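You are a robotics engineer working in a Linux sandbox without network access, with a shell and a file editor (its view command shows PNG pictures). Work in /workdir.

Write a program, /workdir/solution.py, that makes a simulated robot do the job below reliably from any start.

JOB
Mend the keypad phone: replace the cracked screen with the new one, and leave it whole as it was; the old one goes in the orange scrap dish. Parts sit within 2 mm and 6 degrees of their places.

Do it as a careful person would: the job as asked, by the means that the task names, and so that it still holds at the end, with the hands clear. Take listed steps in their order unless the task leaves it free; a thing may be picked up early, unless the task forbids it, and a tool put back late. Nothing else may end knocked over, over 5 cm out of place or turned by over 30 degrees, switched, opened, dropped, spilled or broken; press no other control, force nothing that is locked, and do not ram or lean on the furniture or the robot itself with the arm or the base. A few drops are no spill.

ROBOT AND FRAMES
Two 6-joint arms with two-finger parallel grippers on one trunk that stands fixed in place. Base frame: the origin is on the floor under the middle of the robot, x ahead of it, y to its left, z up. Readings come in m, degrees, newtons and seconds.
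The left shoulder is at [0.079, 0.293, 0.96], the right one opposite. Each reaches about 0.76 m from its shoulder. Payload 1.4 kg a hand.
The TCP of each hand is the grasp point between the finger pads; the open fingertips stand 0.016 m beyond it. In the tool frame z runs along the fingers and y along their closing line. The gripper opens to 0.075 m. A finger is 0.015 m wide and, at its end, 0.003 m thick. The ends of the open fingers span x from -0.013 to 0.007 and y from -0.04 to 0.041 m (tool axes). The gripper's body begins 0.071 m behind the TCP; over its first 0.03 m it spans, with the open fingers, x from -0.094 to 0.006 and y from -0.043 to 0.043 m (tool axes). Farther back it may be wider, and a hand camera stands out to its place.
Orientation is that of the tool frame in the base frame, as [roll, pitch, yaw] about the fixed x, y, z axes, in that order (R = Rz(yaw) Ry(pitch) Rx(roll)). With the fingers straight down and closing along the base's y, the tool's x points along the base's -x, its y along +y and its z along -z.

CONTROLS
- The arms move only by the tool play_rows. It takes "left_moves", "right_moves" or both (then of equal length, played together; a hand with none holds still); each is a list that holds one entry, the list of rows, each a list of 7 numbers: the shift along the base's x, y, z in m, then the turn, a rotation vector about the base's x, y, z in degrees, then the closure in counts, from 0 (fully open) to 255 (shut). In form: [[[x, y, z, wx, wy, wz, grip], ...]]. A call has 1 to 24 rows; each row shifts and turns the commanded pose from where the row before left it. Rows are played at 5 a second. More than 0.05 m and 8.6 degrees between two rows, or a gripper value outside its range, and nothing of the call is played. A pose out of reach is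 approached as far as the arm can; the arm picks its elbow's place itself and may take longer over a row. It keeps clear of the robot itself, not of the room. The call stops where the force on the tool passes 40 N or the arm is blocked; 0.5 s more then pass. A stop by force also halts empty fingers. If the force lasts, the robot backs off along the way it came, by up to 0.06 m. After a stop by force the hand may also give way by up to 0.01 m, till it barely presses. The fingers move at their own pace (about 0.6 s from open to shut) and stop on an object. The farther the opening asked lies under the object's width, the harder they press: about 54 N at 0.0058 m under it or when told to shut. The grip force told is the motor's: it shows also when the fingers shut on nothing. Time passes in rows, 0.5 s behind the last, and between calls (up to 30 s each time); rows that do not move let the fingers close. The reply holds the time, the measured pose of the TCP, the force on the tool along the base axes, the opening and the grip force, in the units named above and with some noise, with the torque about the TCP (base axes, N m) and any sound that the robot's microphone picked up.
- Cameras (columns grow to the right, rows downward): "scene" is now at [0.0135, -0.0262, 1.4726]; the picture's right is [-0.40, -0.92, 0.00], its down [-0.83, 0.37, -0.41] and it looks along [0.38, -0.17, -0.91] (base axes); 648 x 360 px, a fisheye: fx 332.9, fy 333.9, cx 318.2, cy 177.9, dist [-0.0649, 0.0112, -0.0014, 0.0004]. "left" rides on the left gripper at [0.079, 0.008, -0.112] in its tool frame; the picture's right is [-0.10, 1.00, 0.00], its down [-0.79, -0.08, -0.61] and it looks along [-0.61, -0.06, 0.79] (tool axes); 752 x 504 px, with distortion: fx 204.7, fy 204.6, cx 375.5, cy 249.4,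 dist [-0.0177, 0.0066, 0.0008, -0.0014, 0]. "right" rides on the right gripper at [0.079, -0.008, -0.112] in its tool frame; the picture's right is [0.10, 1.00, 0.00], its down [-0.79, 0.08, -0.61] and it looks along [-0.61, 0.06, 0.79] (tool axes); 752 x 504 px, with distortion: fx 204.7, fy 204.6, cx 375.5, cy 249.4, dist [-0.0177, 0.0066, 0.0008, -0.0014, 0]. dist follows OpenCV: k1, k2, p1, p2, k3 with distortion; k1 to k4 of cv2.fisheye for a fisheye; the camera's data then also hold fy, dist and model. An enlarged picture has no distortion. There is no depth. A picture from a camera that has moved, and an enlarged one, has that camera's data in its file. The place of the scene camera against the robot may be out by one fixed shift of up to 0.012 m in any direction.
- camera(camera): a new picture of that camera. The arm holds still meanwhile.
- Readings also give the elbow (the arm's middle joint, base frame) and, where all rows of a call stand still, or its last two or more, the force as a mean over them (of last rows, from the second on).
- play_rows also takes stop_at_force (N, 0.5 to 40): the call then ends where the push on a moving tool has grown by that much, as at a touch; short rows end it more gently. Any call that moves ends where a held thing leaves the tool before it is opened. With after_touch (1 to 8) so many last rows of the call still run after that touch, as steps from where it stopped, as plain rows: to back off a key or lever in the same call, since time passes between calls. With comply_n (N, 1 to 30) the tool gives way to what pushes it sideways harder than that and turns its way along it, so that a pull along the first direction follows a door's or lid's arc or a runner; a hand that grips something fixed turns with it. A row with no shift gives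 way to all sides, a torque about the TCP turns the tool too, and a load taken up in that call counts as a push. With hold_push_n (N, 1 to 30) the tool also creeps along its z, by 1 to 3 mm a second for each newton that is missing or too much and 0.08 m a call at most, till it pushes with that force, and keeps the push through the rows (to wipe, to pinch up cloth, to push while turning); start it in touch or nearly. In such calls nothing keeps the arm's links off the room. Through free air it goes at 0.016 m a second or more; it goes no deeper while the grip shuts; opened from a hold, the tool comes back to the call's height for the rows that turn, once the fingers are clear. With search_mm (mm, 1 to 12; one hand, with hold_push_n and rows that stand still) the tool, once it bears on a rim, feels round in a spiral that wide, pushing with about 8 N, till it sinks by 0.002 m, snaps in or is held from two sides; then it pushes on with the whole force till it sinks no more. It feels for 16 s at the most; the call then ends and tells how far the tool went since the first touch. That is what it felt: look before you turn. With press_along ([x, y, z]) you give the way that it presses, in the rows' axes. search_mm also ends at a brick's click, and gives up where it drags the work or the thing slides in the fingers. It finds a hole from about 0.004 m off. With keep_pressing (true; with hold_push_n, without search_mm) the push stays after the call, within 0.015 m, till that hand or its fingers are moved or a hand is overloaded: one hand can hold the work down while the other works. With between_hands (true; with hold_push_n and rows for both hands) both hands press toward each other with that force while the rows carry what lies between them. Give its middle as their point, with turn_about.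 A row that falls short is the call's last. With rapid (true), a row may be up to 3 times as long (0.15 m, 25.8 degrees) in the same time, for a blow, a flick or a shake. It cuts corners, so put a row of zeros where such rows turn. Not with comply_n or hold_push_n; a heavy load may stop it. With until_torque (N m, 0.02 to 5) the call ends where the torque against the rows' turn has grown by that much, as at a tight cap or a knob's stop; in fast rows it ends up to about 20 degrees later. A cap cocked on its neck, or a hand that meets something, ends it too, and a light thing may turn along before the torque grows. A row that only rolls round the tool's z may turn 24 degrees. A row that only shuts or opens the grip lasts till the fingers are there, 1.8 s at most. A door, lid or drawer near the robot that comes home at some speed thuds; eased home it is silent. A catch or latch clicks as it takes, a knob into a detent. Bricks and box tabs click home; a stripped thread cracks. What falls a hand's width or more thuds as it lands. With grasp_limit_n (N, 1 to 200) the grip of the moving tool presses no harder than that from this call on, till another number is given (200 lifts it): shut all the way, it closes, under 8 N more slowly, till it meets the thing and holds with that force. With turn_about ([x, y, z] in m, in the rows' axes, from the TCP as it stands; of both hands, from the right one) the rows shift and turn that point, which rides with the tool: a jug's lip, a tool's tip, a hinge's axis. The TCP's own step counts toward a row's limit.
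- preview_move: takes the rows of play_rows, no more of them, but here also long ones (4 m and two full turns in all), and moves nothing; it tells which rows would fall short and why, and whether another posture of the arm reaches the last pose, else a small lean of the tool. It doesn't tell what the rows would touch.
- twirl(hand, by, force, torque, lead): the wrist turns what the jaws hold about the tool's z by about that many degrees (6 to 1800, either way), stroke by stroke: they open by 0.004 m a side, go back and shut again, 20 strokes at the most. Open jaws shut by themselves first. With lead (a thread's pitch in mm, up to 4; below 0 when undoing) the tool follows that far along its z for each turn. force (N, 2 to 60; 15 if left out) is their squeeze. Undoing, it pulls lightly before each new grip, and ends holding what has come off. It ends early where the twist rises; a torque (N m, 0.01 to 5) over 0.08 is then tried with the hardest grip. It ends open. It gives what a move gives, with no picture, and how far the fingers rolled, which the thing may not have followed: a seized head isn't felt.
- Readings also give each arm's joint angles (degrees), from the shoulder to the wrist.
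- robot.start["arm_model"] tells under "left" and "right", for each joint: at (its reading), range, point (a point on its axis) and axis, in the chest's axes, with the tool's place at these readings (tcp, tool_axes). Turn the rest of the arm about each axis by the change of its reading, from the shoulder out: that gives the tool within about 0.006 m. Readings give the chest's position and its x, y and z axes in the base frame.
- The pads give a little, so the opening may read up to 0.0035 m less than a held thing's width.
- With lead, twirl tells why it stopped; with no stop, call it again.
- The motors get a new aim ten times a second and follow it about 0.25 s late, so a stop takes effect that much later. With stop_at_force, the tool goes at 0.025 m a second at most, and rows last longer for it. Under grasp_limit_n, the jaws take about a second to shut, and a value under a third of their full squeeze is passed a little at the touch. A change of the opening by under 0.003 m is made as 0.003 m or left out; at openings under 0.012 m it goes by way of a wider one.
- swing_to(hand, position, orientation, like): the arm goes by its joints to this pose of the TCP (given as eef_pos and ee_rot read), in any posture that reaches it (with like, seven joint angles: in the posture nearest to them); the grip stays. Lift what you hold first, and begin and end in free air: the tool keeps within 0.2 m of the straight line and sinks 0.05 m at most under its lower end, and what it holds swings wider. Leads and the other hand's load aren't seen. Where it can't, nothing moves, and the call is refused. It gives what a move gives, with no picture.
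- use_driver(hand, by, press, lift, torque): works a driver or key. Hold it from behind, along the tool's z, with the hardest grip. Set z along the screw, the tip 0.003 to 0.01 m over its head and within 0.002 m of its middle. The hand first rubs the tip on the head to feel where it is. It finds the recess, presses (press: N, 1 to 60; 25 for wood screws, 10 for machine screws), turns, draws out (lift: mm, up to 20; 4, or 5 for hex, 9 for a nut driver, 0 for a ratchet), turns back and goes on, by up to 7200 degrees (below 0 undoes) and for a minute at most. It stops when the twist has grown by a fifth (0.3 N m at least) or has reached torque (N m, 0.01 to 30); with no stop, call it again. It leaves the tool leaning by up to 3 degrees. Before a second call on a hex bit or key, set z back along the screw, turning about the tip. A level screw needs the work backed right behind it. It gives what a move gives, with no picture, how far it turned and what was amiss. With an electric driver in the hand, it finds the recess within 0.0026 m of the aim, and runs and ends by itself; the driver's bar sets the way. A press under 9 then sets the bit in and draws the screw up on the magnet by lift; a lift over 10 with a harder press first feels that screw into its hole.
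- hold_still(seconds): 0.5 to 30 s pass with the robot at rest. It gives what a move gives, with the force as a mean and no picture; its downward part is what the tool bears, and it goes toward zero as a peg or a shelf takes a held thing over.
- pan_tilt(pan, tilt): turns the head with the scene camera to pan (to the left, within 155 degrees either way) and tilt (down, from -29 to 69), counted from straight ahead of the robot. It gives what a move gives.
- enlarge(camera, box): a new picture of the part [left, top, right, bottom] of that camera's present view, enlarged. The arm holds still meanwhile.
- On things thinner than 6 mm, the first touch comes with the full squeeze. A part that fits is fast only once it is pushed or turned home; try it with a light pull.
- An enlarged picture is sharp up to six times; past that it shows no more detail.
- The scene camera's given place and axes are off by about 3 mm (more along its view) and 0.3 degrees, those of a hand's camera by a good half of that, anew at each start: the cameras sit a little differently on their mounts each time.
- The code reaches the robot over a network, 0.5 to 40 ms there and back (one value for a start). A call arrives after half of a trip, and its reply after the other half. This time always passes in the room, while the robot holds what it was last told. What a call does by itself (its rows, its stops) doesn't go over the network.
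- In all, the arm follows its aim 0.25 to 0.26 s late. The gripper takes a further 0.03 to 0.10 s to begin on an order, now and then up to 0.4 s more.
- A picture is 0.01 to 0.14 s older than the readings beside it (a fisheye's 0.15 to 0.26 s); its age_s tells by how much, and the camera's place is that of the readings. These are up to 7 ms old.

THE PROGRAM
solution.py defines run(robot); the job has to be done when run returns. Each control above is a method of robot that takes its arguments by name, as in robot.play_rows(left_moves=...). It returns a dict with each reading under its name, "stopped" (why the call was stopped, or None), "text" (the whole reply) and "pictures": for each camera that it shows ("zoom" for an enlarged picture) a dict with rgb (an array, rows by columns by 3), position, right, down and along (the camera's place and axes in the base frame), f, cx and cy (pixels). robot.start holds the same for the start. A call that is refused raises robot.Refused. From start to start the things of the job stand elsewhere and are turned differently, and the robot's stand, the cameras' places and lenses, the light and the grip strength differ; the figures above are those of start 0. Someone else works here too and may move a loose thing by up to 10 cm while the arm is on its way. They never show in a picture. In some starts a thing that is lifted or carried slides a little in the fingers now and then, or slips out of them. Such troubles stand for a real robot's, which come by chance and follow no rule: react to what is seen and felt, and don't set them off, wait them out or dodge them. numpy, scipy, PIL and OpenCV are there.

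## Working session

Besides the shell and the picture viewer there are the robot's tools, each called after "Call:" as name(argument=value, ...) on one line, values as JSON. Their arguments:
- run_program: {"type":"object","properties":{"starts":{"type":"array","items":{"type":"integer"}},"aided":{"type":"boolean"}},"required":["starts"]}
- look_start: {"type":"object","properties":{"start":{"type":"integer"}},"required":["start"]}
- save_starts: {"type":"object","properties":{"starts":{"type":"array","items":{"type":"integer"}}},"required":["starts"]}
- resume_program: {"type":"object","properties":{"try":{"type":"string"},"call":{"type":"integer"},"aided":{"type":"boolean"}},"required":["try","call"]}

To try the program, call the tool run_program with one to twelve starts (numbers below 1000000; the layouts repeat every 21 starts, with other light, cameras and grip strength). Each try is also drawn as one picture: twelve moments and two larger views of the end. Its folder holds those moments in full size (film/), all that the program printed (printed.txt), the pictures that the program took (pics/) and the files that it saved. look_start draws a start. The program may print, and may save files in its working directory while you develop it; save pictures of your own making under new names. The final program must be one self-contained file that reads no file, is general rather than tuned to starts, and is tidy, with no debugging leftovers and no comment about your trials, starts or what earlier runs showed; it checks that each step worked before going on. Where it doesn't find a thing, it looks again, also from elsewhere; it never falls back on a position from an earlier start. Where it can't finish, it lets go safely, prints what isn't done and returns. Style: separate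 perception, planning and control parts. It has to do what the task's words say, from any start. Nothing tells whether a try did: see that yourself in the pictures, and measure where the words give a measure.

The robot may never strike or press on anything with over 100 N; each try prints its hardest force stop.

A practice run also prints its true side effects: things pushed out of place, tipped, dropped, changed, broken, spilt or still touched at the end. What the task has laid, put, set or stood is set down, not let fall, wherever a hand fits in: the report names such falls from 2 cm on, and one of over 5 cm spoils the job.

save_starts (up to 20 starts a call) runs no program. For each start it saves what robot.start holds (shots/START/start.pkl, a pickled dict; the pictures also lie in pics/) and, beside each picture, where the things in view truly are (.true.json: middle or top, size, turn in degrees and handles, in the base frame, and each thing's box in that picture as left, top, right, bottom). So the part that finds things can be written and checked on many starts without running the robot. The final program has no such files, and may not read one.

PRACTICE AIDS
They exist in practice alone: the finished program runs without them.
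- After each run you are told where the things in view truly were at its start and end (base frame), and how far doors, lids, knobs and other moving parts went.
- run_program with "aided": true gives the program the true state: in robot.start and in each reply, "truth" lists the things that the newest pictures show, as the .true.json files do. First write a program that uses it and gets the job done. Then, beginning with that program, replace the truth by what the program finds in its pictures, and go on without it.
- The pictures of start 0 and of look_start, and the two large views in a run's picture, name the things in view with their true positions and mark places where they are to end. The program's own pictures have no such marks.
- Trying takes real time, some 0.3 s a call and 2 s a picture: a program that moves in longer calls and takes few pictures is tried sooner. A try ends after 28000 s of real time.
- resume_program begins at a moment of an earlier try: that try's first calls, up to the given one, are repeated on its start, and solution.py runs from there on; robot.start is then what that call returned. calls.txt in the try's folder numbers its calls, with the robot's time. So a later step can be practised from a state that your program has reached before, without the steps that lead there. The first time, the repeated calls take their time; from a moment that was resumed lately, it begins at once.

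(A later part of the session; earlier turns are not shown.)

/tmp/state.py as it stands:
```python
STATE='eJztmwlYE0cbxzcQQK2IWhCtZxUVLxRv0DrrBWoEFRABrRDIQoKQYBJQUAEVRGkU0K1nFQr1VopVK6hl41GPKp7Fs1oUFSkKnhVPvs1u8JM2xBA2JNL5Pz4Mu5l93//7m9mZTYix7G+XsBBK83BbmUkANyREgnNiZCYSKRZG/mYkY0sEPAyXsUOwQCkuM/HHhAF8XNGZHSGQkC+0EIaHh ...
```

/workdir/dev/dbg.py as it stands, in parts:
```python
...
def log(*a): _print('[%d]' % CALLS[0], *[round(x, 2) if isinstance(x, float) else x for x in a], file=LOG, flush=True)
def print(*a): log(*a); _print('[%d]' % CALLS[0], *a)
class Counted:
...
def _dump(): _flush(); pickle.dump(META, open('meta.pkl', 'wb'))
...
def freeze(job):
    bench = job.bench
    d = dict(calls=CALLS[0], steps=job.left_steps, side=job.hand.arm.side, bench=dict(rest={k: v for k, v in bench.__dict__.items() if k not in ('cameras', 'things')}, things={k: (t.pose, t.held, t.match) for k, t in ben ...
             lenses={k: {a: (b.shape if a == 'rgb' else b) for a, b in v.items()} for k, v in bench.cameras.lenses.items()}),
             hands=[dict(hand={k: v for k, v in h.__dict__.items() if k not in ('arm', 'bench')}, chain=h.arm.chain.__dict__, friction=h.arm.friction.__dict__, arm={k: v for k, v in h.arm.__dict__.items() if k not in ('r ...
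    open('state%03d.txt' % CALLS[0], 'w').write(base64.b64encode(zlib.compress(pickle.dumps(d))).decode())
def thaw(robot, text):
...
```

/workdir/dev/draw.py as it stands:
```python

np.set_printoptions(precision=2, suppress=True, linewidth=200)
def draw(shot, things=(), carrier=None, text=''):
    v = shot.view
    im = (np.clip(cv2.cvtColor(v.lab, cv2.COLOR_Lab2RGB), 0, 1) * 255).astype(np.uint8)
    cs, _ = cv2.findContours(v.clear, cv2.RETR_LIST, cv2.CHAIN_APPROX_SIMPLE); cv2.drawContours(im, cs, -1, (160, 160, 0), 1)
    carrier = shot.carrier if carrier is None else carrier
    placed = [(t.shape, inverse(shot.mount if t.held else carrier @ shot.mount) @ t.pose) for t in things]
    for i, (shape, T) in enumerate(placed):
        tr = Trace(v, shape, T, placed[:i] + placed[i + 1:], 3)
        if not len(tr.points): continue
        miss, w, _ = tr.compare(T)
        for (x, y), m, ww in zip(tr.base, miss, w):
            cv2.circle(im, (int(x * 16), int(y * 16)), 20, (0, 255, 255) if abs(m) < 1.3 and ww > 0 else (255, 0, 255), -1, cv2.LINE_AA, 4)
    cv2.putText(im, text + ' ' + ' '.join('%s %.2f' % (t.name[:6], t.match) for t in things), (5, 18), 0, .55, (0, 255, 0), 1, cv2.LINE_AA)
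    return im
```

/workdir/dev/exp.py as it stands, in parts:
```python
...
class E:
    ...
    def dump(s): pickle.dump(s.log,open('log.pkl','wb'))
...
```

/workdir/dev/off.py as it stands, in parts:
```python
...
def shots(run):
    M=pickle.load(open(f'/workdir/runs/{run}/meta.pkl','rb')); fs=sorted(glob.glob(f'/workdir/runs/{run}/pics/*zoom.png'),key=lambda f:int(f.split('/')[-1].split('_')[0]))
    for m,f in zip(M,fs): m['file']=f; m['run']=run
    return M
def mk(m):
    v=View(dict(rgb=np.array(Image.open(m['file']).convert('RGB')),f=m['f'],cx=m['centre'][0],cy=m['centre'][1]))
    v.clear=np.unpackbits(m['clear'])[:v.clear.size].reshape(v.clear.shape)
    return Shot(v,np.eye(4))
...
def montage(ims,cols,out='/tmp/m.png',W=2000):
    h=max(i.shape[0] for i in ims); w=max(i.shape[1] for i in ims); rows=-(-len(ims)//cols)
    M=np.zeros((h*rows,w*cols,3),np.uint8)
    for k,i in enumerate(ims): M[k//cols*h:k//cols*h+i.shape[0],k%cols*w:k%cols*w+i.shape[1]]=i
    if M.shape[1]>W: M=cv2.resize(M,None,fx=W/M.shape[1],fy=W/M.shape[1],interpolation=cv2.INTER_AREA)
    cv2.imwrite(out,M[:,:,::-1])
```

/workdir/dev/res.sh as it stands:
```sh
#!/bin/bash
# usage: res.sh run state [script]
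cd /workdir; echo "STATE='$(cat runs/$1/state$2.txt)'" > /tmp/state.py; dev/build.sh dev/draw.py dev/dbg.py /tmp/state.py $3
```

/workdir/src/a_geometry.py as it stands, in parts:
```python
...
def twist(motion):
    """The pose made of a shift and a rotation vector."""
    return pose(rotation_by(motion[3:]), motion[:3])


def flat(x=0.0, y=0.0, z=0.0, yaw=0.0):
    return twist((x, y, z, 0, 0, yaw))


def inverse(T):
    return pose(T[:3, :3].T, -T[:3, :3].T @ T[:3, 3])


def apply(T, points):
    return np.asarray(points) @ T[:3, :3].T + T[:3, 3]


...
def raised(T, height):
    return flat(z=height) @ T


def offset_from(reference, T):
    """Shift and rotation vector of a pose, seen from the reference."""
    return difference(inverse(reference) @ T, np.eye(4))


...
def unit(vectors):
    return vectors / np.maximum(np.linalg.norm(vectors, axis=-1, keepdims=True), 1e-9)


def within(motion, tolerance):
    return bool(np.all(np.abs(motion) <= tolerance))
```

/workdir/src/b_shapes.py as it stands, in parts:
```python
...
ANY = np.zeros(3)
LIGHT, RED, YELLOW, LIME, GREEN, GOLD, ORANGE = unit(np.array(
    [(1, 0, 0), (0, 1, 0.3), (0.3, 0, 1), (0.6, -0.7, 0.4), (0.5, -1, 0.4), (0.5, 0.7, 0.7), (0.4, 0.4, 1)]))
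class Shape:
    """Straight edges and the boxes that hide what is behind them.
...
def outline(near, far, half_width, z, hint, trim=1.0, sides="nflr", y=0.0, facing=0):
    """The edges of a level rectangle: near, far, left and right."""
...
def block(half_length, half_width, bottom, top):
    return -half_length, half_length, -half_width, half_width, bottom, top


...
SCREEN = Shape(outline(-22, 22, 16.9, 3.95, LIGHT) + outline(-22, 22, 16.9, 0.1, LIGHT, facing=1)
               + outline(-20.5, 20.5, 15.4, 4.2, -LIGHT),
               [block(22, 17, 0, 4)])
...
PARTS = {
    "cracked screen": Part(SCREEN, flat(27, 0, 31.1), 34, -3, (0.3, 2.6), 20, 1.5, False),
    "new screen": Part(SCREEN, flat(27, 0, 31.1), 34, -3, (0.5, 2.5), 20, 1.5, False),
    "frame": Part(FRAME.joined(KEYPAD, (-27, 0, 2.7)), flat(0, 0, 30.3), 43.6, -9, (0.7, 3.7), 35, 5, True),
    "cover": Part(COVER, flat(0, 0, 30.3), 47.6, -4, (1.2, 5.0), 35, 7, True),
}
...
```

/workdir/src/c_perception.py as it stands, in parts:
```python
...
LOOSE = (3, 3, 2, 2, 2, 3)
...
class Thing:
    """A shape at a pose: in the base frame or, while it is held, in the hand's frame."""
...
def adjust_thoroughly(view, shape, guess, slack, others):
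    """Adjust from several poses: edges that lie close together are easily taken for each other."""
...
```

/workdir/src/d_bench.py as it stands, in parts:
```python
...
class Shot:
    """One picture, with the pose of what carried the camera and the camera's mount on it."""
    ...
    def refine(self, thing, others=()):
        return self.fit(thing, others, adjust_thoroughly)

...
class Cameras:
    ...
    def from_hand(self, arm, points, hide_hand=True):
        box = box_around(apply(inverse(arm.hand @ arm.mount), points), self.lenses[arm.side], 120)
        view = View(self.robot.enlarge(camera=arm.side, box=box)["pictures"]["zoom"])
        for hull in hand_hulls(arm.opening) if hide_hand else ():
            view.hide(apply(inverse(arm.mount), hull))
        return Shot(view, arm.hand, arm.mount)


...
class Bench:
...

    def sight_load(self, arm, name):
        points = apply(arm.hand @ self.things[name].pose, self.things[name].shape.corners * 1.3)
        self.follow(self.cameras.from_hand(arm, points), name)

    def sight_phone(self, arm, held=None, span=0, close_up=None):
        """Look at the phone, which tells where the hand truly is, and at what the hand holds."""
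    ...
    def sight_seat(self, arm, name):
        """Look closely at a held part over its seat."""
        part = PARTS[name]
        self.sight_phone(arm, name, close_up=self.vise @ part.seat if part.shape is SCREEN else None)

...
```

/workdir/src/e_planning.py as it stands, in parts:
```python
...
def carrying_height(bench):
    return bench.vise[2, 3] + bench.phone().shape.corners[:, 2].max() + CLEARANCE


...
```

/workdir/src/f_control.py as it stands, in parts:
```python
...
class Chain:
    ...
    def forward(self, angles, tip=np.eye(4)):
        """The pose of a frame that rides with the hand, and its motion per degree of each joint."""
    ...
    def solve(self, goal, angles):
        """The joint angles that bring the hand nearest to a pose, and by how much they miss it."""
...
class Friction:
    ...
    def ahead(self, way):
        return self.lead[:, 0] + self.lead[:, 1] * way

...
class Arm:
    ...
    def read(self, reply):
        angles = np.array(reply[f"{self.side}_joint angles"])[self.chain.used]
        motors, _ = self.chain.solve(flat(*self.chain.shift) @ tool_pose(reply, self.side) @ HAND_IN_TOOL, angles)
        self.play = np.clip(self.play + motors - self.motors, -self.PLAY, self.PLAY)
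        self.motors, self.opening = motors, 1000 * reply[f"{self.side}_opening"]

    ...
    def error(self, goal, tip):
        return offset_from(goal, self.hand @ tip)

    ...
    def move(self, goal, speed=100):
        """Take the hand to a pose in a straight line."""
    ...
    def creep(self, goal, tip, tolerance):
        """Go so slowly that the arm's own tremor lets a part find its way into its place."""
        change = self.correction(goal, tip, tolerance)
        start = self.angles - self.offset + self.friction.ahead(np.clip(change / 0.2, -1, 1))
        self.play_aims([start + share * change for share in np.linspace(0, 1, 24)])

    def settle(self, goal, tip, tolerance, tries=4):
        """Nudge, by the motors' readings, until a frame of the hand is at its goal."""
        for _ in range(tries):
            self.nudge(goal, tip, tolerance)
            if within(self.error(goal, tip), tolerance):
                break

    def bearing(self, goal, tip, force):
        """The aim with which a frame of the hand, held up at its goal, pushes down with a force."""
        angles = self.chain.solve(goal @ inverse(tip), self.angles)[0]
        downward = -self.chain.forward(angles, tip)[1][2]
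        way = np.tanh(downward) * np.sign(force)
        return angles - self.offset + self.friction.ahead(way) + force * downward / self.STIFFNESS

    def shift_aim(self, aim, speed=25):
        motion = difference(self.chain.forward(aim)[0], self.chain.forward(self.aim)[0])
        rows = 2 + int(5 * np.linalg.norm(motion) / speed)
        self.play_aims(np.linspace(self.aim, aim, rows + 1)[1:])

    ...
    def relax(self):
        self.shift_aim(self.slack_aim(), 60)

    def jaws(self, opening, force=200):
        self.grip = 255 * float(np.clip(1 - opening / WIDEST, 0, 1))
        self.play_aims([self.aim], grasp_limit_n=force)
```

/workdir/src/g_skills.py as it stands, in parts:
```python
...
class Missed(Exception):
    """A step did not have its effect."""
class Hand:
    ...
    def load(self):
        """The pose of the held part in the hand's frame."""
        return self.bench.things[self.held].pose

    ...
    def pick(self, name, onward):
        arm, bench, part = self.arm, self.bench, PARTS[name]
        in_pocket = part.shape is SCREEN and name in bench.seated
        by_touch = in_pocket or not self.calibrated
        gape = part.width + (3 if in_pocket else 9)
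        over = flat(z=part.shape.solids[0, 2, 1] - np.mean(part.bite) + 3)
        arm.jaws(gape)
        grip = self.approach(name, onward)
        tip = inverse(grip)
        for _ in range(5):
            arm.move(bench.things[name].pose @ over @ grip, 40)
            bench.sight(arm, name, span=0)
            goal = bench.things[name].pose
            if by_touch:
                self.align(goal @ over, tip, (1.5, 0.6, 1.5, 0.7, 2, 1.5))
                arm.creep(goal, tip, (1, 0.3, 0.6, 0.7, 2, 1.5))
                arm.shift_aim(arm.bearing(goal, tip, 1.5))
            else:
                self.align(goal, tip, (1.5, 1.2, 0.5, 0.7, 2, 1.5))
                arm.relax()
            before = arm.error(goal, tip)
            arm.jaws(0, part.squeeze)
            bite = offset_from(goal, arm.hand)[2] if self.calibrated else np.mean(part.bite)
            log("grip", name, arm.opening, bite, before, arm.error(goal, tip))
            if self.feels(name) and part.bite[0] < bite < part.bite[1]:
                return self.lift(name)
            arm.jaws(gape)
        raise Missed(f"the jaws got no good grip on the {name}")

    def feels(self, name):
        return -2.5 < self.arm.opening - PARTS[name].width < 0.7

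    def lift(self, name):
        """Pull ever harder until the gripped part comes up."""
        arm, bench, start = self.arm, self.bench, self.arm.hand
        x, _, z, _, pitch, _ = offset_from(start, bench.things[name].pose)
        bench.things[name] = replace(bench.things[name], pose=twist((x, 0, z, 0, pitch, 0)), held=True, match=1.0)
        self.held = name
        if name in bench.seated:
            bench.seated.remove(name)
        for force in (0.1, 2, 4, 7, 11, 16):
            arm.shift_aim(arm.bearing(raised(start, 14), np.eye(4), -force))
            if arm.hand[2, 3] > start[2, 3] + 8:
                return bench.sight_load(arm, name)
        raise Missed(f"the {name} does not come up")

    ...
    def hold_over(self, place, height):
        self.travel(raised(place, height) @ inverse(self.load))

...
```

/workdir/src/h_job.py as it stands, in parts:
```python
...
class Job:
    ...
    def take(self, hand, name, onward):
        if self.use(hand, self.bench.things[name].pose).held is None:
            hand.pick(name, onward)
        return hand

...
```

View /tmp/m.png

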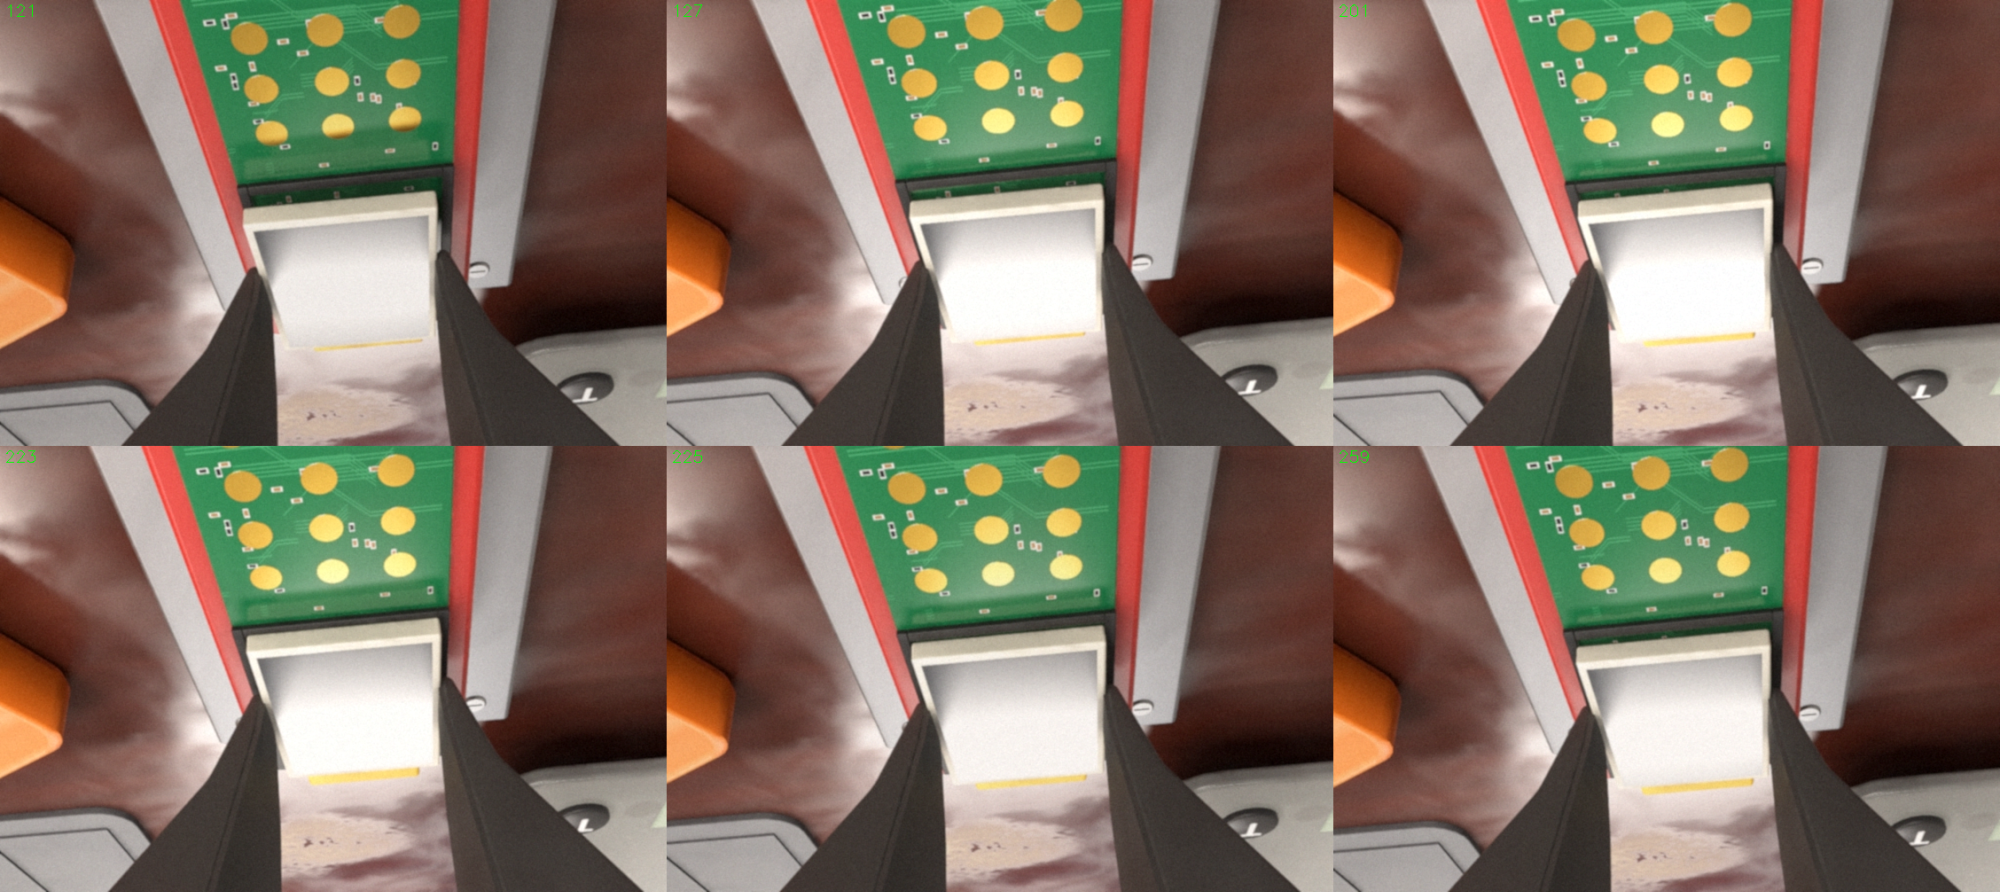

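```bash
cd /workdir && cat > dev/tr.py <<'EOF'
exec(open('/workdir/dev/off.py').read())
run,name,a,b=sys.argv[1],sys.argv[2],int(sys.argv[3]),int(sys.argv[4])
for m in shots(run):
    if a<=m['call']<=b and name in m['fits']:
        T,match,held=m['fits'][name]; L=m['mount']@T
        s=''
        if 'phone' in m['fits']:
            P=m['fits']['phone'][0]; s='| err %s %.2f tipz %.2f'%(offset_from(P@PARTS[name].seat,T),m['fits']['phone'][1], (inverse(P@PARTS[name].seat)@inverse(m['mount']))[2,3])
        print(m['call'],'held' if held else 'free','%.2f'%match,'hand in part',offset_from(L,np.eye(4)),s)
EOF
python dev/tr.py 037_start2 "new screen" 92 140; echo; python dev/tr.py 037_start4 "new screen" 88 150; echo;  python dev/tr.py 037_start1 "new screen" 88 150; echo;  python dev/tr.py 037_start3 "new screen" 88 150; for s in 1 2 3 4; do python dev/tr.py 037_start$s "cracked screen" 66 92; done
```

```text
98 free 0.98 hand in part [ -0.02  -1.77  32.78   0.42 -18.17  -0.45] 
100 free 0.97 hand in part [ -1.66   0.62   8.07  -0.14 -17.85   0.05] 
106 held 0.80 hand in part [ -3.67  -0.06  -0.74  -0.28 -17.51   0.22] 
109 held 0.88 hand in part [ -3.93  -0.05  -2.03  -0.31 -12.84   0.27] | err [-1.44  0.17  9.76  0.38 -4.52  0.15] 0.97 tipz 7.43
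111 held 0.68 hand in part [ -3.47  -0.1   -0.89  -0.23 -17.73   0.27] | err [-0.87 -1.87  3.37 -0.33  4.3   0.06] 0.95 tipz 2.75
114 held 0.68 hand in part [ -3.38  -0.04  -0.63  -0.07 -18.64   0.42] | err [-0.06  0.03  3.48 -0.28  1.18 -0.25] 0.94 tipz 2.92
117 held 0.70 hand in part [ -3.36  -0.09  -0.63  -0.21 -18.7    0.29] | err [ 0.14  0.3   3.68  0.13  0.73 -0.03] 0.94 tipz 3.10
120 held 0.70 hand in part [ -3.4   -0.09  -0.61  -0.21 -18.66   0.26] | err [-0.1   0.55  5.26 -0.    0.3   0.  ] 0.94 tipz 4.67
126 held 0.69 hand in part [ -3.32  -0.1   -0.68  -0.19 -18.7    0.27] | err [ 0.44 -0.17  2.65 -0.25  0.34  0.15] 0.94 tipz 2.00
128 held 0.72 hand in part [ -3.27  -0.09  -0.67  -0.21 -18.66   0.22] | err [ 0.44 -0.21  2.66 -0.22  0.28  0.18] 0.95 tipz 2.01
132 held 0.72 hand in part [ -3.4   -0.12  -0.6   -0.31 -18.67   0.13] | err [0.49 0.21 5.18 0.18 0.01 0.19] 0.93 tipz 4.58
134 held 0.69 hand in part [ -3.38  -0.09  -0.63  -0.18 -18.68   0.26] | err [-0.17  0.59  2.65  0.21  0.44  0.03] 0.95 tipz 2.05
136 held 0.70 hand in part [ -3.37  -0.09  -0.63  -0.15 -18.69   0.25] | err [-0.17  0.59  2.64  0.13  0.39  0.05] 0.95 tipz 2.03
140 held 0.72 hand in part [ -3.46  -0.08  -0.54  -0.27 -18.65   0.14] | err [-1.17  1.44  4.5   0.48  0.24  0.14] 0.94 tipz 3.98

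93 free 0.95 hand in part [ -3.78  -0.46  31.     0.06 -23.9   -0.25] 
95 free 0.78 hand in part [ -2.46  -1.03   9.93  -0.05 -24.09   0.01] 
103 free 0.75 hand in part [ -5.28   0.03   5.77   0.1  -23.54   0.18] 
108 held 0.67 hand in part [ -4.74   0.     0.78   0.14 -23.58   0.13] 
111 held 0.66 hand in part [ -4.92   0.06   1.15   0.21 -23.24   0.15] | err [-0.44  0.34  6.43  0.22 -0.32 -0.04] 0.95 tipz 7.55
113 held 0.55 hand in part [ -4.58   0.04   0.74   0.45 -23.82   0.35] | err [-1.68  0.34  4.16 -0.23  0.59 -0.13] 0.93 tipz 4.95
115 held 0.59 hand in part [ -4.7   -0.01  -0.36   0.19 -19.88   0.26] | err [ 0.19  0.41  6.36  0.   -3.9   0.33] 0.92 tipz 5.69
118 held 0.79 hand in part [ -4.42  -0.03   0.68   0.36 -23.78   0.2 ] | err [-0.08  0.03  2.65 -0.04  3.69 -0.2 ] 0.94 tipz 3.62
121 held 0.57 hand in part [ -4.86   0.09   0.95   0.46 -23.7    0.4 ] | err [-0.39 -1.48  3.96 -0.07  0.48 -0.19] 0.91 tipz 4.95
127 held 0.62 hand in part [ -4.46  -0.01   0.67   0.3  -23.89   0.3 ] | err [ 1.33 -0.31  2.06  0.25  0.05  0.19] 0.93 tipz 2.73
129 held 0.61 hand in part [ -4.51  -0.03   0.74   0.16 -23.9    0.15] | err [ 2.02 -0.43  1.98  0.39  0.13  0.07] 0.91 tipz 2.72
133 held 0.58 hand in part [ -4.59  -0.02   0.78   0.05 -23.81   0.1 ] | err [ 0.24  0.87  4.14 -0.01 -0.46  0.25] 0.92 tipz 4.88
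135 held 0.59 hand in part [ -4.63  -0.04   0.8    0.15 -23.8    0.18] | err [ 0.41 -0.28  4.33 -0.36 -0.44 -0.15] 0.90 tipz 5.10
137 held 0.61 hand in part [ -4.72  -0.03   0.87   0.01 -23.84   0.11] | err [ 1.5  -0.6   1.68 -0.33 -0.43 -0.03] 0.91 tipz 2.51
139 held 0.61 hand in part [ -4.6   -0.05   0.79   0.06 -23.84   0.11] | err [ 1.74 -0.66  1.73 -0.33 -0.44 -0.23] 0.90 tipz 2.49
143 held 0.59 hand in part [ -4.52   0.02   0.76   0.35 -24.02   0.31] | err [-0.93  0.09  4.32 -0.3   0.   -0.46] 0.91 tipz 5.08
145 held 0.59 hand in part [ -4.54   0.02   0.74   0.34 -23.89   0.33] | err [ 0.17 -0.37  4.56 -0.41 -0.41 -0.07] 0.91 tipz 5.27
147 held 0.61 hand in part [ -4.48  -0.04   0.71   0.12 -23.93   0.13] | err [ 0.67 -0.42  1.84 -0.21 -0.24  0.13] 0.91 tipz 2.53
149 held 0.61 hand in part [ -4.46  -0.07   0.7    0.07 -23.94   0.13] | err [ 1.64 -0.61  1.85 -0.06 -0.13 -0.23] 0.91 tipz 2.54

96 free 0.98 hand in part [-16.24  -2.13  47.09   0.06  -7.86  -0.94] 
99 free 0.98 hand in part [-2.45  0.24 31.47  0.1  -8.02  0.15] 
101 free 0.97 hand in part [-2.48  0.23  7.91  0.04 -7.99  0.18] 
106 held 0.95 hand in part [-2.62 -0.06  2.03 -0.33 -7.61  0.2 ] 
109 held 0.93 hand in part [-2.39  0.02  2.08 -0.32 -7.64  0.26] | err [-1.67  0.09  7.29 -0.2   0.76  0.04] 0.97 tipz 9.40
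111 held 0.95 hand in part [-2.45 -0.09  1.86 -0.35 -7.81  0.22] | err [ 0.55 -0.58  6.7  -0.43 -0.22 -0.01] 0.93 tipz 8.56
116 held 0.96 hand in part [-2.45 -0.06  1.84 -0.36 -7.89  0.21] | err [-0.77  0.58  1.28 -0.02 -0.5  -0.06] 0.93 tipz 3.10
121 held 0.95 hand in part [-2.41 -0.07  1.82 -0.35 -7.87  0.21] | err [-1.76  0.77  2.84 -0.02 -0.52  0.02] 0.94 tipz 4.64
125 held 0.95 hand in part [-2.42 -0.08  1.84 -0.33 -7.89  0.2 ] | err [ 0.29 -0.08  3.55  0.22 -0.2   0.06] 0.93 tipz 5.39
127 held 0.95 hand in part [-2.51 -0.06  1.85 -0.33 -8.04  0.19] | err [0.13 0.16 0.35 0.11 0.2  0.23] 0.95 tipz 2.21
131 free 0.88 hand in part [-3.14  0.86 22.52  0.57 -7.5   0.56] 
132 free 0.95 hand in part [-3.28  0.9  22.93  0.66 -7.44  0.59] | err [-0.2  -0.06 -0.21 -0.43  0.7  -0.21] 0.97 tipz 22.75

96 free 0.95 hand in part [ -4.62   0.47  27.85   0.03 -13.78  -0.17] 
98 free 0.96 hand in part [ -3.38   0.3    7.99  -0.02 -13.76  -0.1 ] 
106 held 0.91 hand in part [ -3.83   0.01   1.14  -0.04 -13.93   0.07] 
109 held 0.93 hand in part [ -3.73   0.02   1.2    0.04 -13.47   0.09] | err [ 1.12  0.41  7.97 -0.05 -0.13  0.03] 0.97 tipz 9.16
111 held 0.92 hand in part [ -3.77  -0.01   1.12   0.05 -13.98   0.12] | err [-0.53 -1.61  5.81 -0.21  0.2  -0.09] 0.93 tipz 6.94
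113 held 0.89 hand in part [ -3.77   0.     1.13   0.02 -14.01   0.1 ] | err [-0.38  0.02  5.43  0.37  0.19 -0.08] 0.94 tipz 6.57
115 held 0.93 hand in part [ -3.77   0.01   1.12   0.04 -13.99   0.11] | err [ 0.1  -0.09  0.91  0.35  0.25 -0.15] 0.94 tipz 2.05
119 free 0.91 hand in part [ -4.49   0.29  23.6    0.87 -13.65  -0.03] 
120 free 0.95 hand in part [ -4.57   0.38  23.91   0.75 -13.73  -0.04] | err [-0.15 -0.06  0.22 -0.2   0.44 -0.09] 0.98 tipz 24.17
70 free 0.94 hand in part [-3.41  1.9  29.78  0.03 -7.72 -0.01] | err [-0.12  0.07 -0.01 -0.    0.01  0.01] 0.97 tipz 29.77
72 free 0.87 hand in part [-3.88 -0.68  6.95  0.24 -8.32 -0.36] | err [-0.07 -0.01  0.03 -0.02 -0.03 -0.04] 0.85 tipz 6.98
80 held 0.96 hand in part [-3.48 -0.06  1.61  0.53 -7.78 -0.11] 
82 held 0.85 hand in part [-3.54  0.01  1.77  0.34 -7.7  -0.19] 
84 held 0.88 hand in part [-3.58 -0.05  1.72  0.47 -7.73 -0.16] 
91 free 0.86 hand in part [-3.31  0.3  24.21  0.36 -8.61 -0.23] 
71 free 0.66 hand in part [ -4.16  -1.77  28.19  -0.39 -30.05  -0.16] | err [-0.04 -0.02  0.01  0.   -0.01 -0.01] 0.87 tipz 28.20
73 free 0.63 hand in part [ -1.4    0.6    7.7   -0.26 -30.26   0.13] | err [-0.24  0.03  0.04 -0.02 -0.1   0.07] 0.78 tipz 7.74
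81 held 0.61 hand in part [ -2.6   -0.01   2.11   0.31 -29.79  -0.2 ] 
83 held 0.84 hand in part [ -2.64  -0.03   2.18   0.52 -29.95  -0.16] 
85 held 0.86 hand in part [ -3.    -0.02   2.22   0.48 -29.97  -0.12] 
92 free 0.85 hand in part [ -2.79  -0.08  23.26   0.25 -29.43  -0.1 ] 
72 free 0.93 hand in part [ -3.18   0.29  30.21  -0.04 -15.62   0.11] | err [-0.08  0.02  0.   -0.    0.01 -0.  ] 0.96 tipz 30.21
74 free 0.85 hand in part [ -2.55   0.37   9.48  -0.11 -16.23   0.07] | err [-0.09  0.02  0.06 -0.02 -0.04  0.01] 0.86 tipz 9.54
80 held 0.82 hand in part [ -3.7   -0.05   1.55   0.24 -15.7    0.14] 
82 held 0.89 hand in part [ -3.91   0.03   1.88   0.21 -15.7    0.08] 
84 held 0.93 hand in part [ -3.89  -0.02   1.77   0.01 -15.69   0.11] 
91 free 0.86 hand in part [ -3.84  -1.11  21.36   0.12 -15.58   0.08] 
70 free 0.67 hand in part [ -3.43   0.6   29.92   0.16 -30.43  -0.1 ] | err [-0.07 -0.01  0.01 -0.01  0.    0.  ] 0.88 tipz 29.92
72 free 0.58 hand in part [ -3.14   0.     8.1    0.02 -30.    -0.16] | err [-0.28  0.03  0.04 -0.02 -0.07  0.09] 0.76 tipz 8.14
77 held 0.67 hand in part [ -2.88   0.     2.8    0.12 -29.83   0.04] 
79 held 0.80 hand in part [ -3.06   0.05   2.9    0.2  -29.8   -0.19] 
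81 held 0.85 hand in part [ -2.53  -0.     2.53  -0.03 -29.97  -0.09] 
88 free 0.79 hand in part [ -3.06  -0.17  20.62  -0.31 -29.89   0.09] 
```

```bash
cd /workdir && cat > /tmp/t1.py <<'EOF'
exec(open('/workdir/dev/off.py').read())
sets=[]
for run,a,b,step in (('037_start2',106,400,7),('037_start4',108,600,10),('037_start1',106,127,2),('037_start3',106,115,2),('034_start0',116,141,3)):
    M=[m for m in shots(run) if a<=m['call']<=b and 'new screen' in m['fits'] and m['fits']['new screen'][2]]
    offs=np.array([offset_from(np.eye(4),m['mount']@m['fits']['new screen'][0]) for m in M]); med=twist(np.median(offs,axis=0))
    bad=[m for m,o in zip(M,offs) if abs(o[4]-np.median(offs[:,4]))>1.5]
    sel=M[:3]+M[3::step]+bad[:4]
    sets.append((run,med,[(m,mk(m).view) for m in sel])); print(run,len(M),len(bad),len(sel))
pickle.dump(sets,open('/tmp/sets.pkl','wb'))
EOF
python /tmp/t1.py
cat > /tmp/t2.py <<'EOF'
exec(open('/workdir/dev/off.py').read())
sets=pickle.load(open('/tmp/sets.pkl','rb'))
B=[block(22,17,0,4)]
foot=outline(-22, 22, 16.9, 0.1, LIGHT, facing=1)
V={'now':SCREEN,
 'noglassfar':Shape(outline(-22,22,16.9,3.95,LIGHT)+foot+outline(-20.5,20.5,15.4,4.2,-LIGHT,1,'nlr'),B),
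 'anyfar':Shape(outline(-22,22,16.9,3.95,LIGHT,1,'nlr')+outline(-22,22,16.9,3.95,ANY,1,'f')+foot+outline(-20.5,20.5,15.4,4.2,-LIGHT,1,'nlr'),B),
}
for k,S in V.items():
  for sl in (LOOSE,(2,.7,1.5,.7,1.5,.7)):
    print(k,sl)
    for run,med,L in sets:
        out=[]
        for dp in (0,3,-3):
            o=[]
            for m,v in L:
                T,ma=adjust_thoroughly(v,S,inverse(m['mount'])@med@twist((0,0,0,0,dp,0)),sl,[])
                o.append(np.r_[offset_from(med,m['mount']@T),ma])
            o=np.array(o); out.append('%d/%d p%.2f m%.2f'%((abs(o[:,4])>1.2).sum(),len(o),np.median(o[:,4]),np.median(o[:,6])))
        print('   ',run,out)
EOF
time python /tmp/t2.py
```

```text
037_start2 103 3 21
037_start4 152 19 22
037_start1 7 0 5
037_start3 5 0 4
034_start0 7 0 5
now (3, 3, 2, 2, 2, 3)
    037_start2 ['3/21 p0.00 m0.72', '3/21 p0.02 m0.72', '17/21 p-2.81 m0.73']
    037_start4 ['1/22 p-0.00 m0.59', '1/22 p0.09 m0.60', '17/22 p-3.04 m0.60']
    037_start1 ['0/5 p-0.03 m0.95', '0/5 p-0.01 m0.95', '0/5 p-0.09 m0.95']
    037_start3 ['0/4 p-0.02 m0.92', '0/4 p0.01 m0.92', '1/4 p-0.07 m0.92']
    034_start0 ['4/5 p4.41 m0.86', '5/5 p4.39 m0.86', '5/5 p4.42 m0.86']
now (2, 0.7, 1.5, 0.7, 1.5, 0.7)
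    037_start2 ['2/21 p-0.00 m0.71', '0/21 p0.04 m0.71', '17/21 p-2.87 m0.71']
    037_start4 ['1/22 p0.05 m0.60', '1/22 p0.13 m0.59', '21/22 p-3.22 m0.60']
    037_start1 ['0/5 p-0.03 m0.95', '0/5 p0.03 m0.95', '0/5 p-0.15 m0.95']
    037_start3 ['0/4 p-0.03 m0.92', '0/4 p0.03 m0.92', '1/4 p-0.09 m0.92']
    034_start0 ['4/5 p4.34 m0.86', '5/5 p4.35 m0.86', '5/5 p4.33 m0.86']
noglassfar (3, 3, 2, 2, 2, 3)
    037_start2 ['0/21 p0.01 m0.78', '0/21 p0.03 m0.78', '3/21 p-0.04 m0.78']
    037_start4 ['0/22 p0.04 m0.65', '1/22 p0.09 m0.65', '11/22 p-1.83 m0.65']
    037_start1 ['0/5 p-0.05 m0.94', '0/5 p-0.00 m0.94', '0/5 p-0.10 m0.94']
    037_start3 ['0/4 p-0.00 m0.90', '0/4 p0.13 m0.91', '1/4 p-0.04 m0.91']
    034_start0 ['4/5 p4.32 m0.85', '5/5 p3.47 m0.85', '5/5 p4.32 m0.85']
noglassfar (2, 0.7, 1.5, 0.7, 1.5, 0.7)
    037_start2 ['0/21 p0.00 m0.77', '0/21 p0.02 m0.77', '3/21 p-0.07 m0.78']
    037_start4 ['1/22 p0.05 m0.65', '1/22 p0.10 m0.65', '16/22 p-3.33 m0.64']
    037_start1 ['0/5 p-0.02 m0.94', '0/5 p0.03 m0.94', '1/5 p-0.17 m0.94']
    037_start3 ['0/4 p-0.01 m0.91', '1/4 p0.16 m0.90', '1/4 p-0.07 m0.91']
    034_start0 ['4/5 p4.35 m0.85', '5/5 p3.57 m0.85', '5/5 p4.35 m0.85']
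anyfar (3, 3, 2, 2, 2, 3)
    037_start2 ['0/21 p-0.99 m0.79', '3/21 p-0.96 m0.79', '10/21 p-1.20 m0.80']
    037_start4 ['3/22 p0.04 m0.67', '2/22 p0.05 m0.67', '12/22 p-1.44 m0.68']
    037_start1 ['1/5 p-0.06 m0.95', '4/5 p1.82 m0.92', '0/5 p-0.17 m0.95']
    037_start3 ['0/4 p-0.01 m0.91', '1/4 p0.08 m0.91', '1/4 p-0.06 m0.91']
    034_start0 ['4/5 p4.12 m0.83', '5/5 p4.24 m0.83', '5/5 p4.12 m0.83']
anyfar (2, 0.7, 1.5, 0.7, 1.5, 0.7)
    037_start2 ['0/21 p-0.98 m0.79', '1/21 p-0.95 m0.79', '10/21 p-1.17 m0.79']
    037_start4 ['0/22 p0.05 m0.67', '3/22 p0.18 m0.67', '18/22 p-2.17 m0.67']
    037_start1 ['1/5 p-0.05 m0.95', '4/5 p1.90 m0.92', '0/5 p-0.23 m0.95']
    037_start3 ['0/4 p-0.03 m0.91', '1/4 p0.06 m0.91', '1/4 p-0.08 m0.91']
    034_start0 ['4/5 p4.14 m0.82', '5/5 p4.23 m0.83', '5/5 p4.14 m0.83']
real	1m54.158s
user	1m53.188s
sys	0m0.602s
```

```bash
cd /workdir && cat > /tmp/t3.py <<'EOF'
exec(open('/workdir/dev/off.py').read())
sets=pickle.load(open('/tmp/sets.pkl','rb'))
run,med,L=sets[4]
ims=[]
for m,v in L[:3]:
    T0=inverse(m['mount'])@med
    T,ma=adjust_thoroughly(v,SCREEN,T0,LOOSE,[])
    print(m['call'],offset_from(np.eye(4),m['mount']@m['fits']['new screen'][0]),offset_from(np.eye(4),m['mount']@T),ma)
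    ims.append(draw(Shot(v,np.eye(4)),[Thing('s',SCREEN,T,match=ma)],text=str(m['call'])))
for m,v in L[:3]: ims.append(np.array(Image.open(m['file']).convert('RGB')))
montage(ims,3)
print(offset_from(np.eye(4),med))
EOF
python /tmp/t3.py; python dev/tr.py 034_start0 "new screen" 102 142
```

```text
116 [ 2.9   0.07 -3.29  0.11 28.08 -0.24] [ 5.18  0.03 -4.16  0.08 32.42 -0.32] 0.865584333597252
119 [ 2.31 -0.04 -2.81  0.01 28.3  -0.32] [ 5.5  -0.3  -2.24 -0.27 28.42 -0.67] 0.7633674120032368
121 [ 2.73  0.09 -3.09  0.12 28.08 -0.47] [ 5.13  0.04 -4.1   0.22 32.48 -0.35] 0.8539662207634249
[ 2.8   0.08 -3.09  0.12 27.94 -0.43]
106 free 0.58 hand in part [ -2.02  -4.46  42.26  -0.04 -29.77   0.29] 
108 free 0.91 hand in part [-14.74   0.68  36.76   0.23 -30.4    0.04] 
110 free 0.71 hand in part [ -2.19   1.05   6.23   0.25 -25.9    0.18] 
116 held 0.66 hand in part [ -4.11  -0.08   1.53  -0.11 -28.08   0.24] 
119 held 0.66 hand in part [ -3.37   0.03   1.38  -0.01 -28.3    0.32] | err [ 0.58  1.37  7.82 -0.11 -0.11  0.14] 0.93 tipz 9.19
121 held 0.68 hand in part [ -3.86  -0.11   1.44  -0.12 -28.08   0.47] | err [ 1.07 -0.04  5.56 -0.2  -0.57 -0.05] 0.97 tipz 6.96
126 held 0.69 hand in part [ -3.96  -0.14   1.5   -0.15 -27.94   0.45] | err [-1.36  1.02  3.6  -0.17 -0.46  0.12] 0.99 tipz 5.07
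131 held 0.67 hand in part [ -3.87  -0.1    1.39  -0.12 -27.65   0.47] | err [ 0.07 -1.05  6.39 -0.38 -0.81 -0.35] 0.97 tipz 7.73
136 held 0.68 hand in part [ -3.92  -0.09   1.43  -0.16 -27.64   0.43] | err [-0.3   0.41  3.55 -0.03 -0.64  0.2 ] 0.97 tipz 4.93
141 held 0.69 hand in part [ -3.93  -0.1    1.38  -0.18 -27.13   0.4 ] | err [ 1.48  0.06  2.58 -0.1  -1.    0.06] 0.97 tipz 3.90
```

View /tmp/m.png

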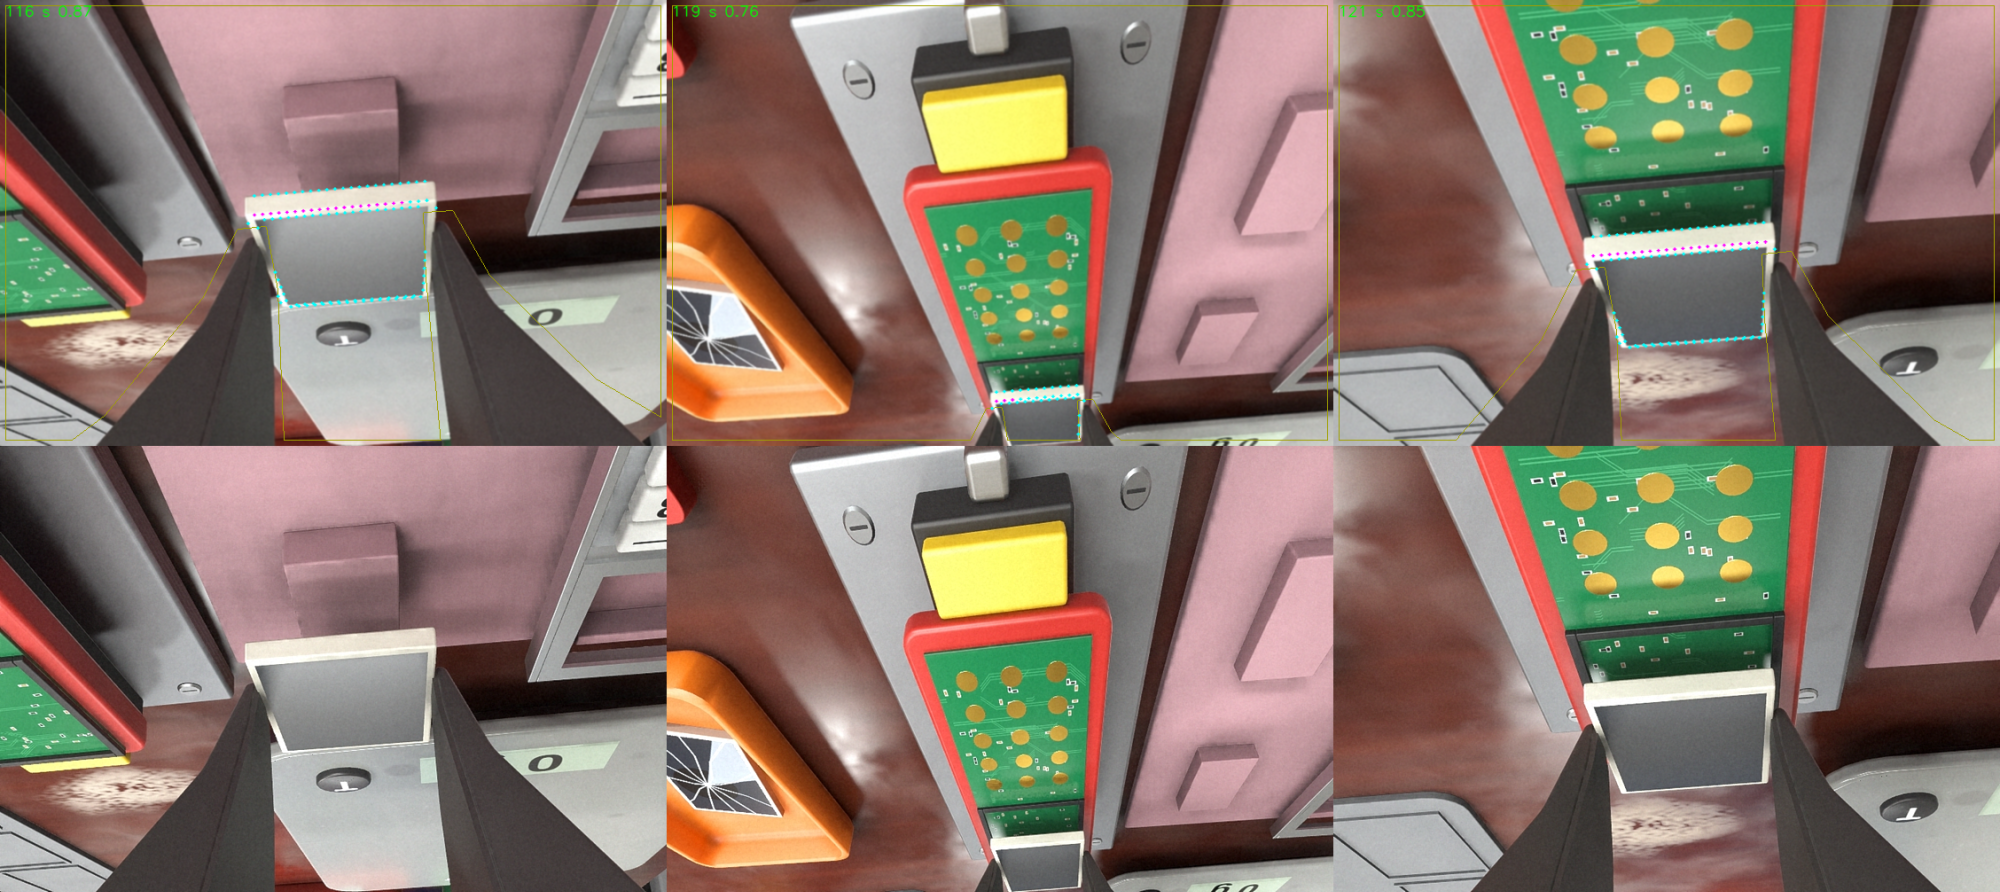

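```bash
cd /workdir && python - <<'EOF'
def sub(f, a, b, n=1):
    s = open(f).read(); assert a in s, (f, a); open(f, 'w').write(s.replace(a, b, n))
sub('src/b_shapes.py', "+ outline(-20.5, 20.5, 15.4, 4.2, -LIGHT),", '+ outline(-20.5, 20.5, 15.4, 4.2, -LIGHT, 1, "nlr"),')
sub('src/b_shapes.py', '34, -3, (0.3, 2.6), 20, 1.5, False', '34, -3, (0.3, 3.0), 20, 2, False')
sub('src/b_shapes.py', '34, -3, (0.5, 2.5), 20, 1.5, False', '34, -3, (1.0, 2.8), 20, 2, False')
f='src/f_control.py'
sub(f, '''    def bearing(self, goal, tip, force):
        """The aim with which a frame of the hand, held up at its goal, pushes down with a force."""
        angles = self.chain.solve(goal @ inverse(tip), self.angles)[0]
        downward = -self.chain.forward(angles, tip)[1][2]
        way = np.tanh(downward) * np.sign(force)
        return angles - self.offset + self.friction.ahead(way) + force * downward / self.STIFFNESS
''', '''    def bearing(self, goal, tip, down, sideways=(0, 0)):
        """The aim with which a frame of the hand, held up at its goal, pushes with a force."""
        force = np.r_[sideways, -down]
        angles = self.chain.solve(goal @ inverse(tip), self.angles)[0]
        lever = unit(force) @ self.chain.forward(angles, tip)[1][:3]
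        give = np.linalg.norm(force) * lever / self.STIFFNESS
        return angles - self.offset + self.friction.ahead(np.tanh(lever)) + give
''')
f='src/g_skills.py'
s=open(f).read()
a=s.index('            before = arm.error(goal, tip)'); b=s.index('        for force in (0.1, 2')
s=s[:a]+'''            arm.jaws(0, part.squeeze)
            if self.feels(name):
                gripped = bench.sight_grip(arm, name)
                bite = inverse(gripped.pose)[2, 3]
                log("grip", name, arm.opening, bite, offset_from(goal, arm.hand)[2], gripped.match)
                if part.bite[0] < bite < part.bite[1] or not self.calibrated:
                    return self.lift(gripped)
            arm.jaws(gape)
        raise Missed(f"the jaws got no good grip on the {name}")

    def feels(self, name):
        return -2.5 < self.arm.opening - PARTS[name].width < 0.7

    def lift(self, gripped):
        """Pull ever harder until the gripped part comes up."""
        arm, bench, name, start = self.arm, self.bench, gripped.name, self.arm.hand
        self.held, bench.things[name] = name, gripped
        if name in bench.seated:
            bench.seated.remove(name)
'''+s[b:]
open(f,'w').write(s)
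sub('src/d_bench.py', '''    def sight_load(self, arm, name):''', '''    def sight_grip(self, arm, name):
        """A part as it is seen to lie between the jaws that have just closed on it."""
        thing = self.things[name]
        x, _, z, _, pitch, _ = offset_from(arm.hand, thing.pose)
        shot = self.cameras.from_hand(arm, apply(thing.pose, thing.shape.corners * 1.3))
        return shot.refine(replace(thing, pose=twist((x, 0, z, 0, pitch, 0)), held=True))

    def sight_load(self, arm, name):''')
EOF
cat > dev/e6.py <<'EOF'
CORNER = flat(-22, -17)
def run(robot):
    robot = Counted(robot); job = thaw(robot, STATE); L, bench = job.left, job.bench; arm = L.arm
    job.left_steps = 3; name = "new screen"
    job.take(L, name, [bench.vise @ PARTS[name].seat])
    seat0 = bench.vise @ PARTS[name].seat
    L.hold_over(seat0, carrying_height(bench) - seat0[2, 3]); bench.sight_phone(arm, name, span=12)
    freeze(job)
    def show(t):
        bench.sight_seat(arm, name)
        log(t, arm.error(seat0 @ CORNER, L.load @ CORNER), offset_from(L.load, np.eye(4))[[0, 2, 4]], bench.things[name].match)
    for off in ((0, 0), (.8, .8), (-.8, -.8), (.8, -.8), (-.8, .8), (0, 0)):
        log('--', off)
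        corner = seat0 @ flat(*off) @ CORNER
        tilt = twist((0, 0, 0, 3, -5, 0.3))
        inside = corner @ flat(1.8, 1.4) @ tilt
        over = raised(inside, 5)
        arm.move(over @ inverse(L.load @ CORNER), 30)
        tol = (0.9, 0.7, 2, 1, 1.5, 0.4)
        for _ in range(4):
            show('line')
            if within(arm.error(over, L.load @ CORNER), tol): break
            arm.settle(over, L.load @ CORNER, tol)
        tip = L.load @ CORNER
        arm.creep(raised(inside, -1), tip, (0.3, 0.3, 0.6, 0.8, 0.8, 0.4)); show('creep')
        arm.shift_aim(arm.bearing(inside, tip, 0.7), 10); show('down')
        arm.shift_aim(arm.bearing(corner @ tilt, tip, 0.7, (-1.5, -1.5)), 10); show('corner')
        arm.shift_aim(arm.bearing(corner, L.load @ CORNER, 1.5, (-1.5, -1.5)), 10); show('flat')
        arm.relax(); show('relaxed')
        arm.move(raised(arm.hand, 6), 20)
    _dump()
EOF
dev/res.sh 037_start4 088 dev/e6.py
```

```text
(no output)
```

Call:
resume_program(try="037_start4", call=88)

```text
start 4: the program ran to its end; ended at 318 s after 132 calls; force stops 0; side effects: keypad screen is still touched; picture: runs/038_start4/film.png
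truly, at the start (base frame, m): new screen middle [0.55, 0.28, 0.766], turned -89.0 degrees; keypad middle [0.488, 0.15, 0.786], turned -90.0 degrees; front cover middle [0.515, 0.15, 0.784], turned -90.0 degrees; cracked screen middle [0.542, 0.15, 0.783], turned -90.0 degrees; orange scrap dish top [0.544, 0.027, 0.754], turned -61.0 degrees; screen rest middle [0.491, 0.313, 0.757], turned -89.0 degrees; scrap dish middle [0.544, 0.027, 0.76], turned -61.0 degrees; kitchen scale tare button middle [0.634, 0.215, 0.769], slid to -0.0 (shut 0.0, open 0.002)
truly, at the end (base frame, m): new screen middle [0.543, 0.149, 0.788], turned -90.0 degrees; keypad middle [0.493, 0.345, 0.769], turned -89.0 degrees; screen frame middle [0.52, 0.345, 0.766], turned -89.0 degrees; front cover middle [0.433, 0.033, 0.754], turned -180.0 degrees; cracked screen middle [0.543, 0.027, 0.756], turned -136.0 degrees; orange scrap dish top [0.544, 0.027, 0.754], turned -61.0 degrees; kitchen scale tare button middle [0.634, 0.215, 0.769], slid to -0.0 (shut 0.0, open 0.002); scrap dish middle [0.544, 0.027, 0.76], turned -61.0 degrees; screen rest middle [0.491, 0.313, 0.757], turned -89.0 degrees; kitchen scale middle [0.72, 0.27, 0.759], turned -90.0 degrees; glue tube middle [0.853, -0.048, 0.763], turned -123.0 degrees; scrap parts tub middle [0.91, 0.175, 0.77], turned -90.0 degrees; precision screwdriver middle [0.741, -0.167, 0.758], turned -57.0 degrees; silicone work mat middle [0.778, -0.152, 0.751], turned -90.0 degrees; good parts tub middle [0.91, 0.3, 0.77], turned -90.0 degrees; tweezers middle [0.735, -0.231, 0.757], turned 22.0 degrees
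truly, parts that move: kitchen scale tare button slides from 0 (shut) to 2 (open) mm: -0 at the start, -0 to -0 on the way, -0 at the end
```

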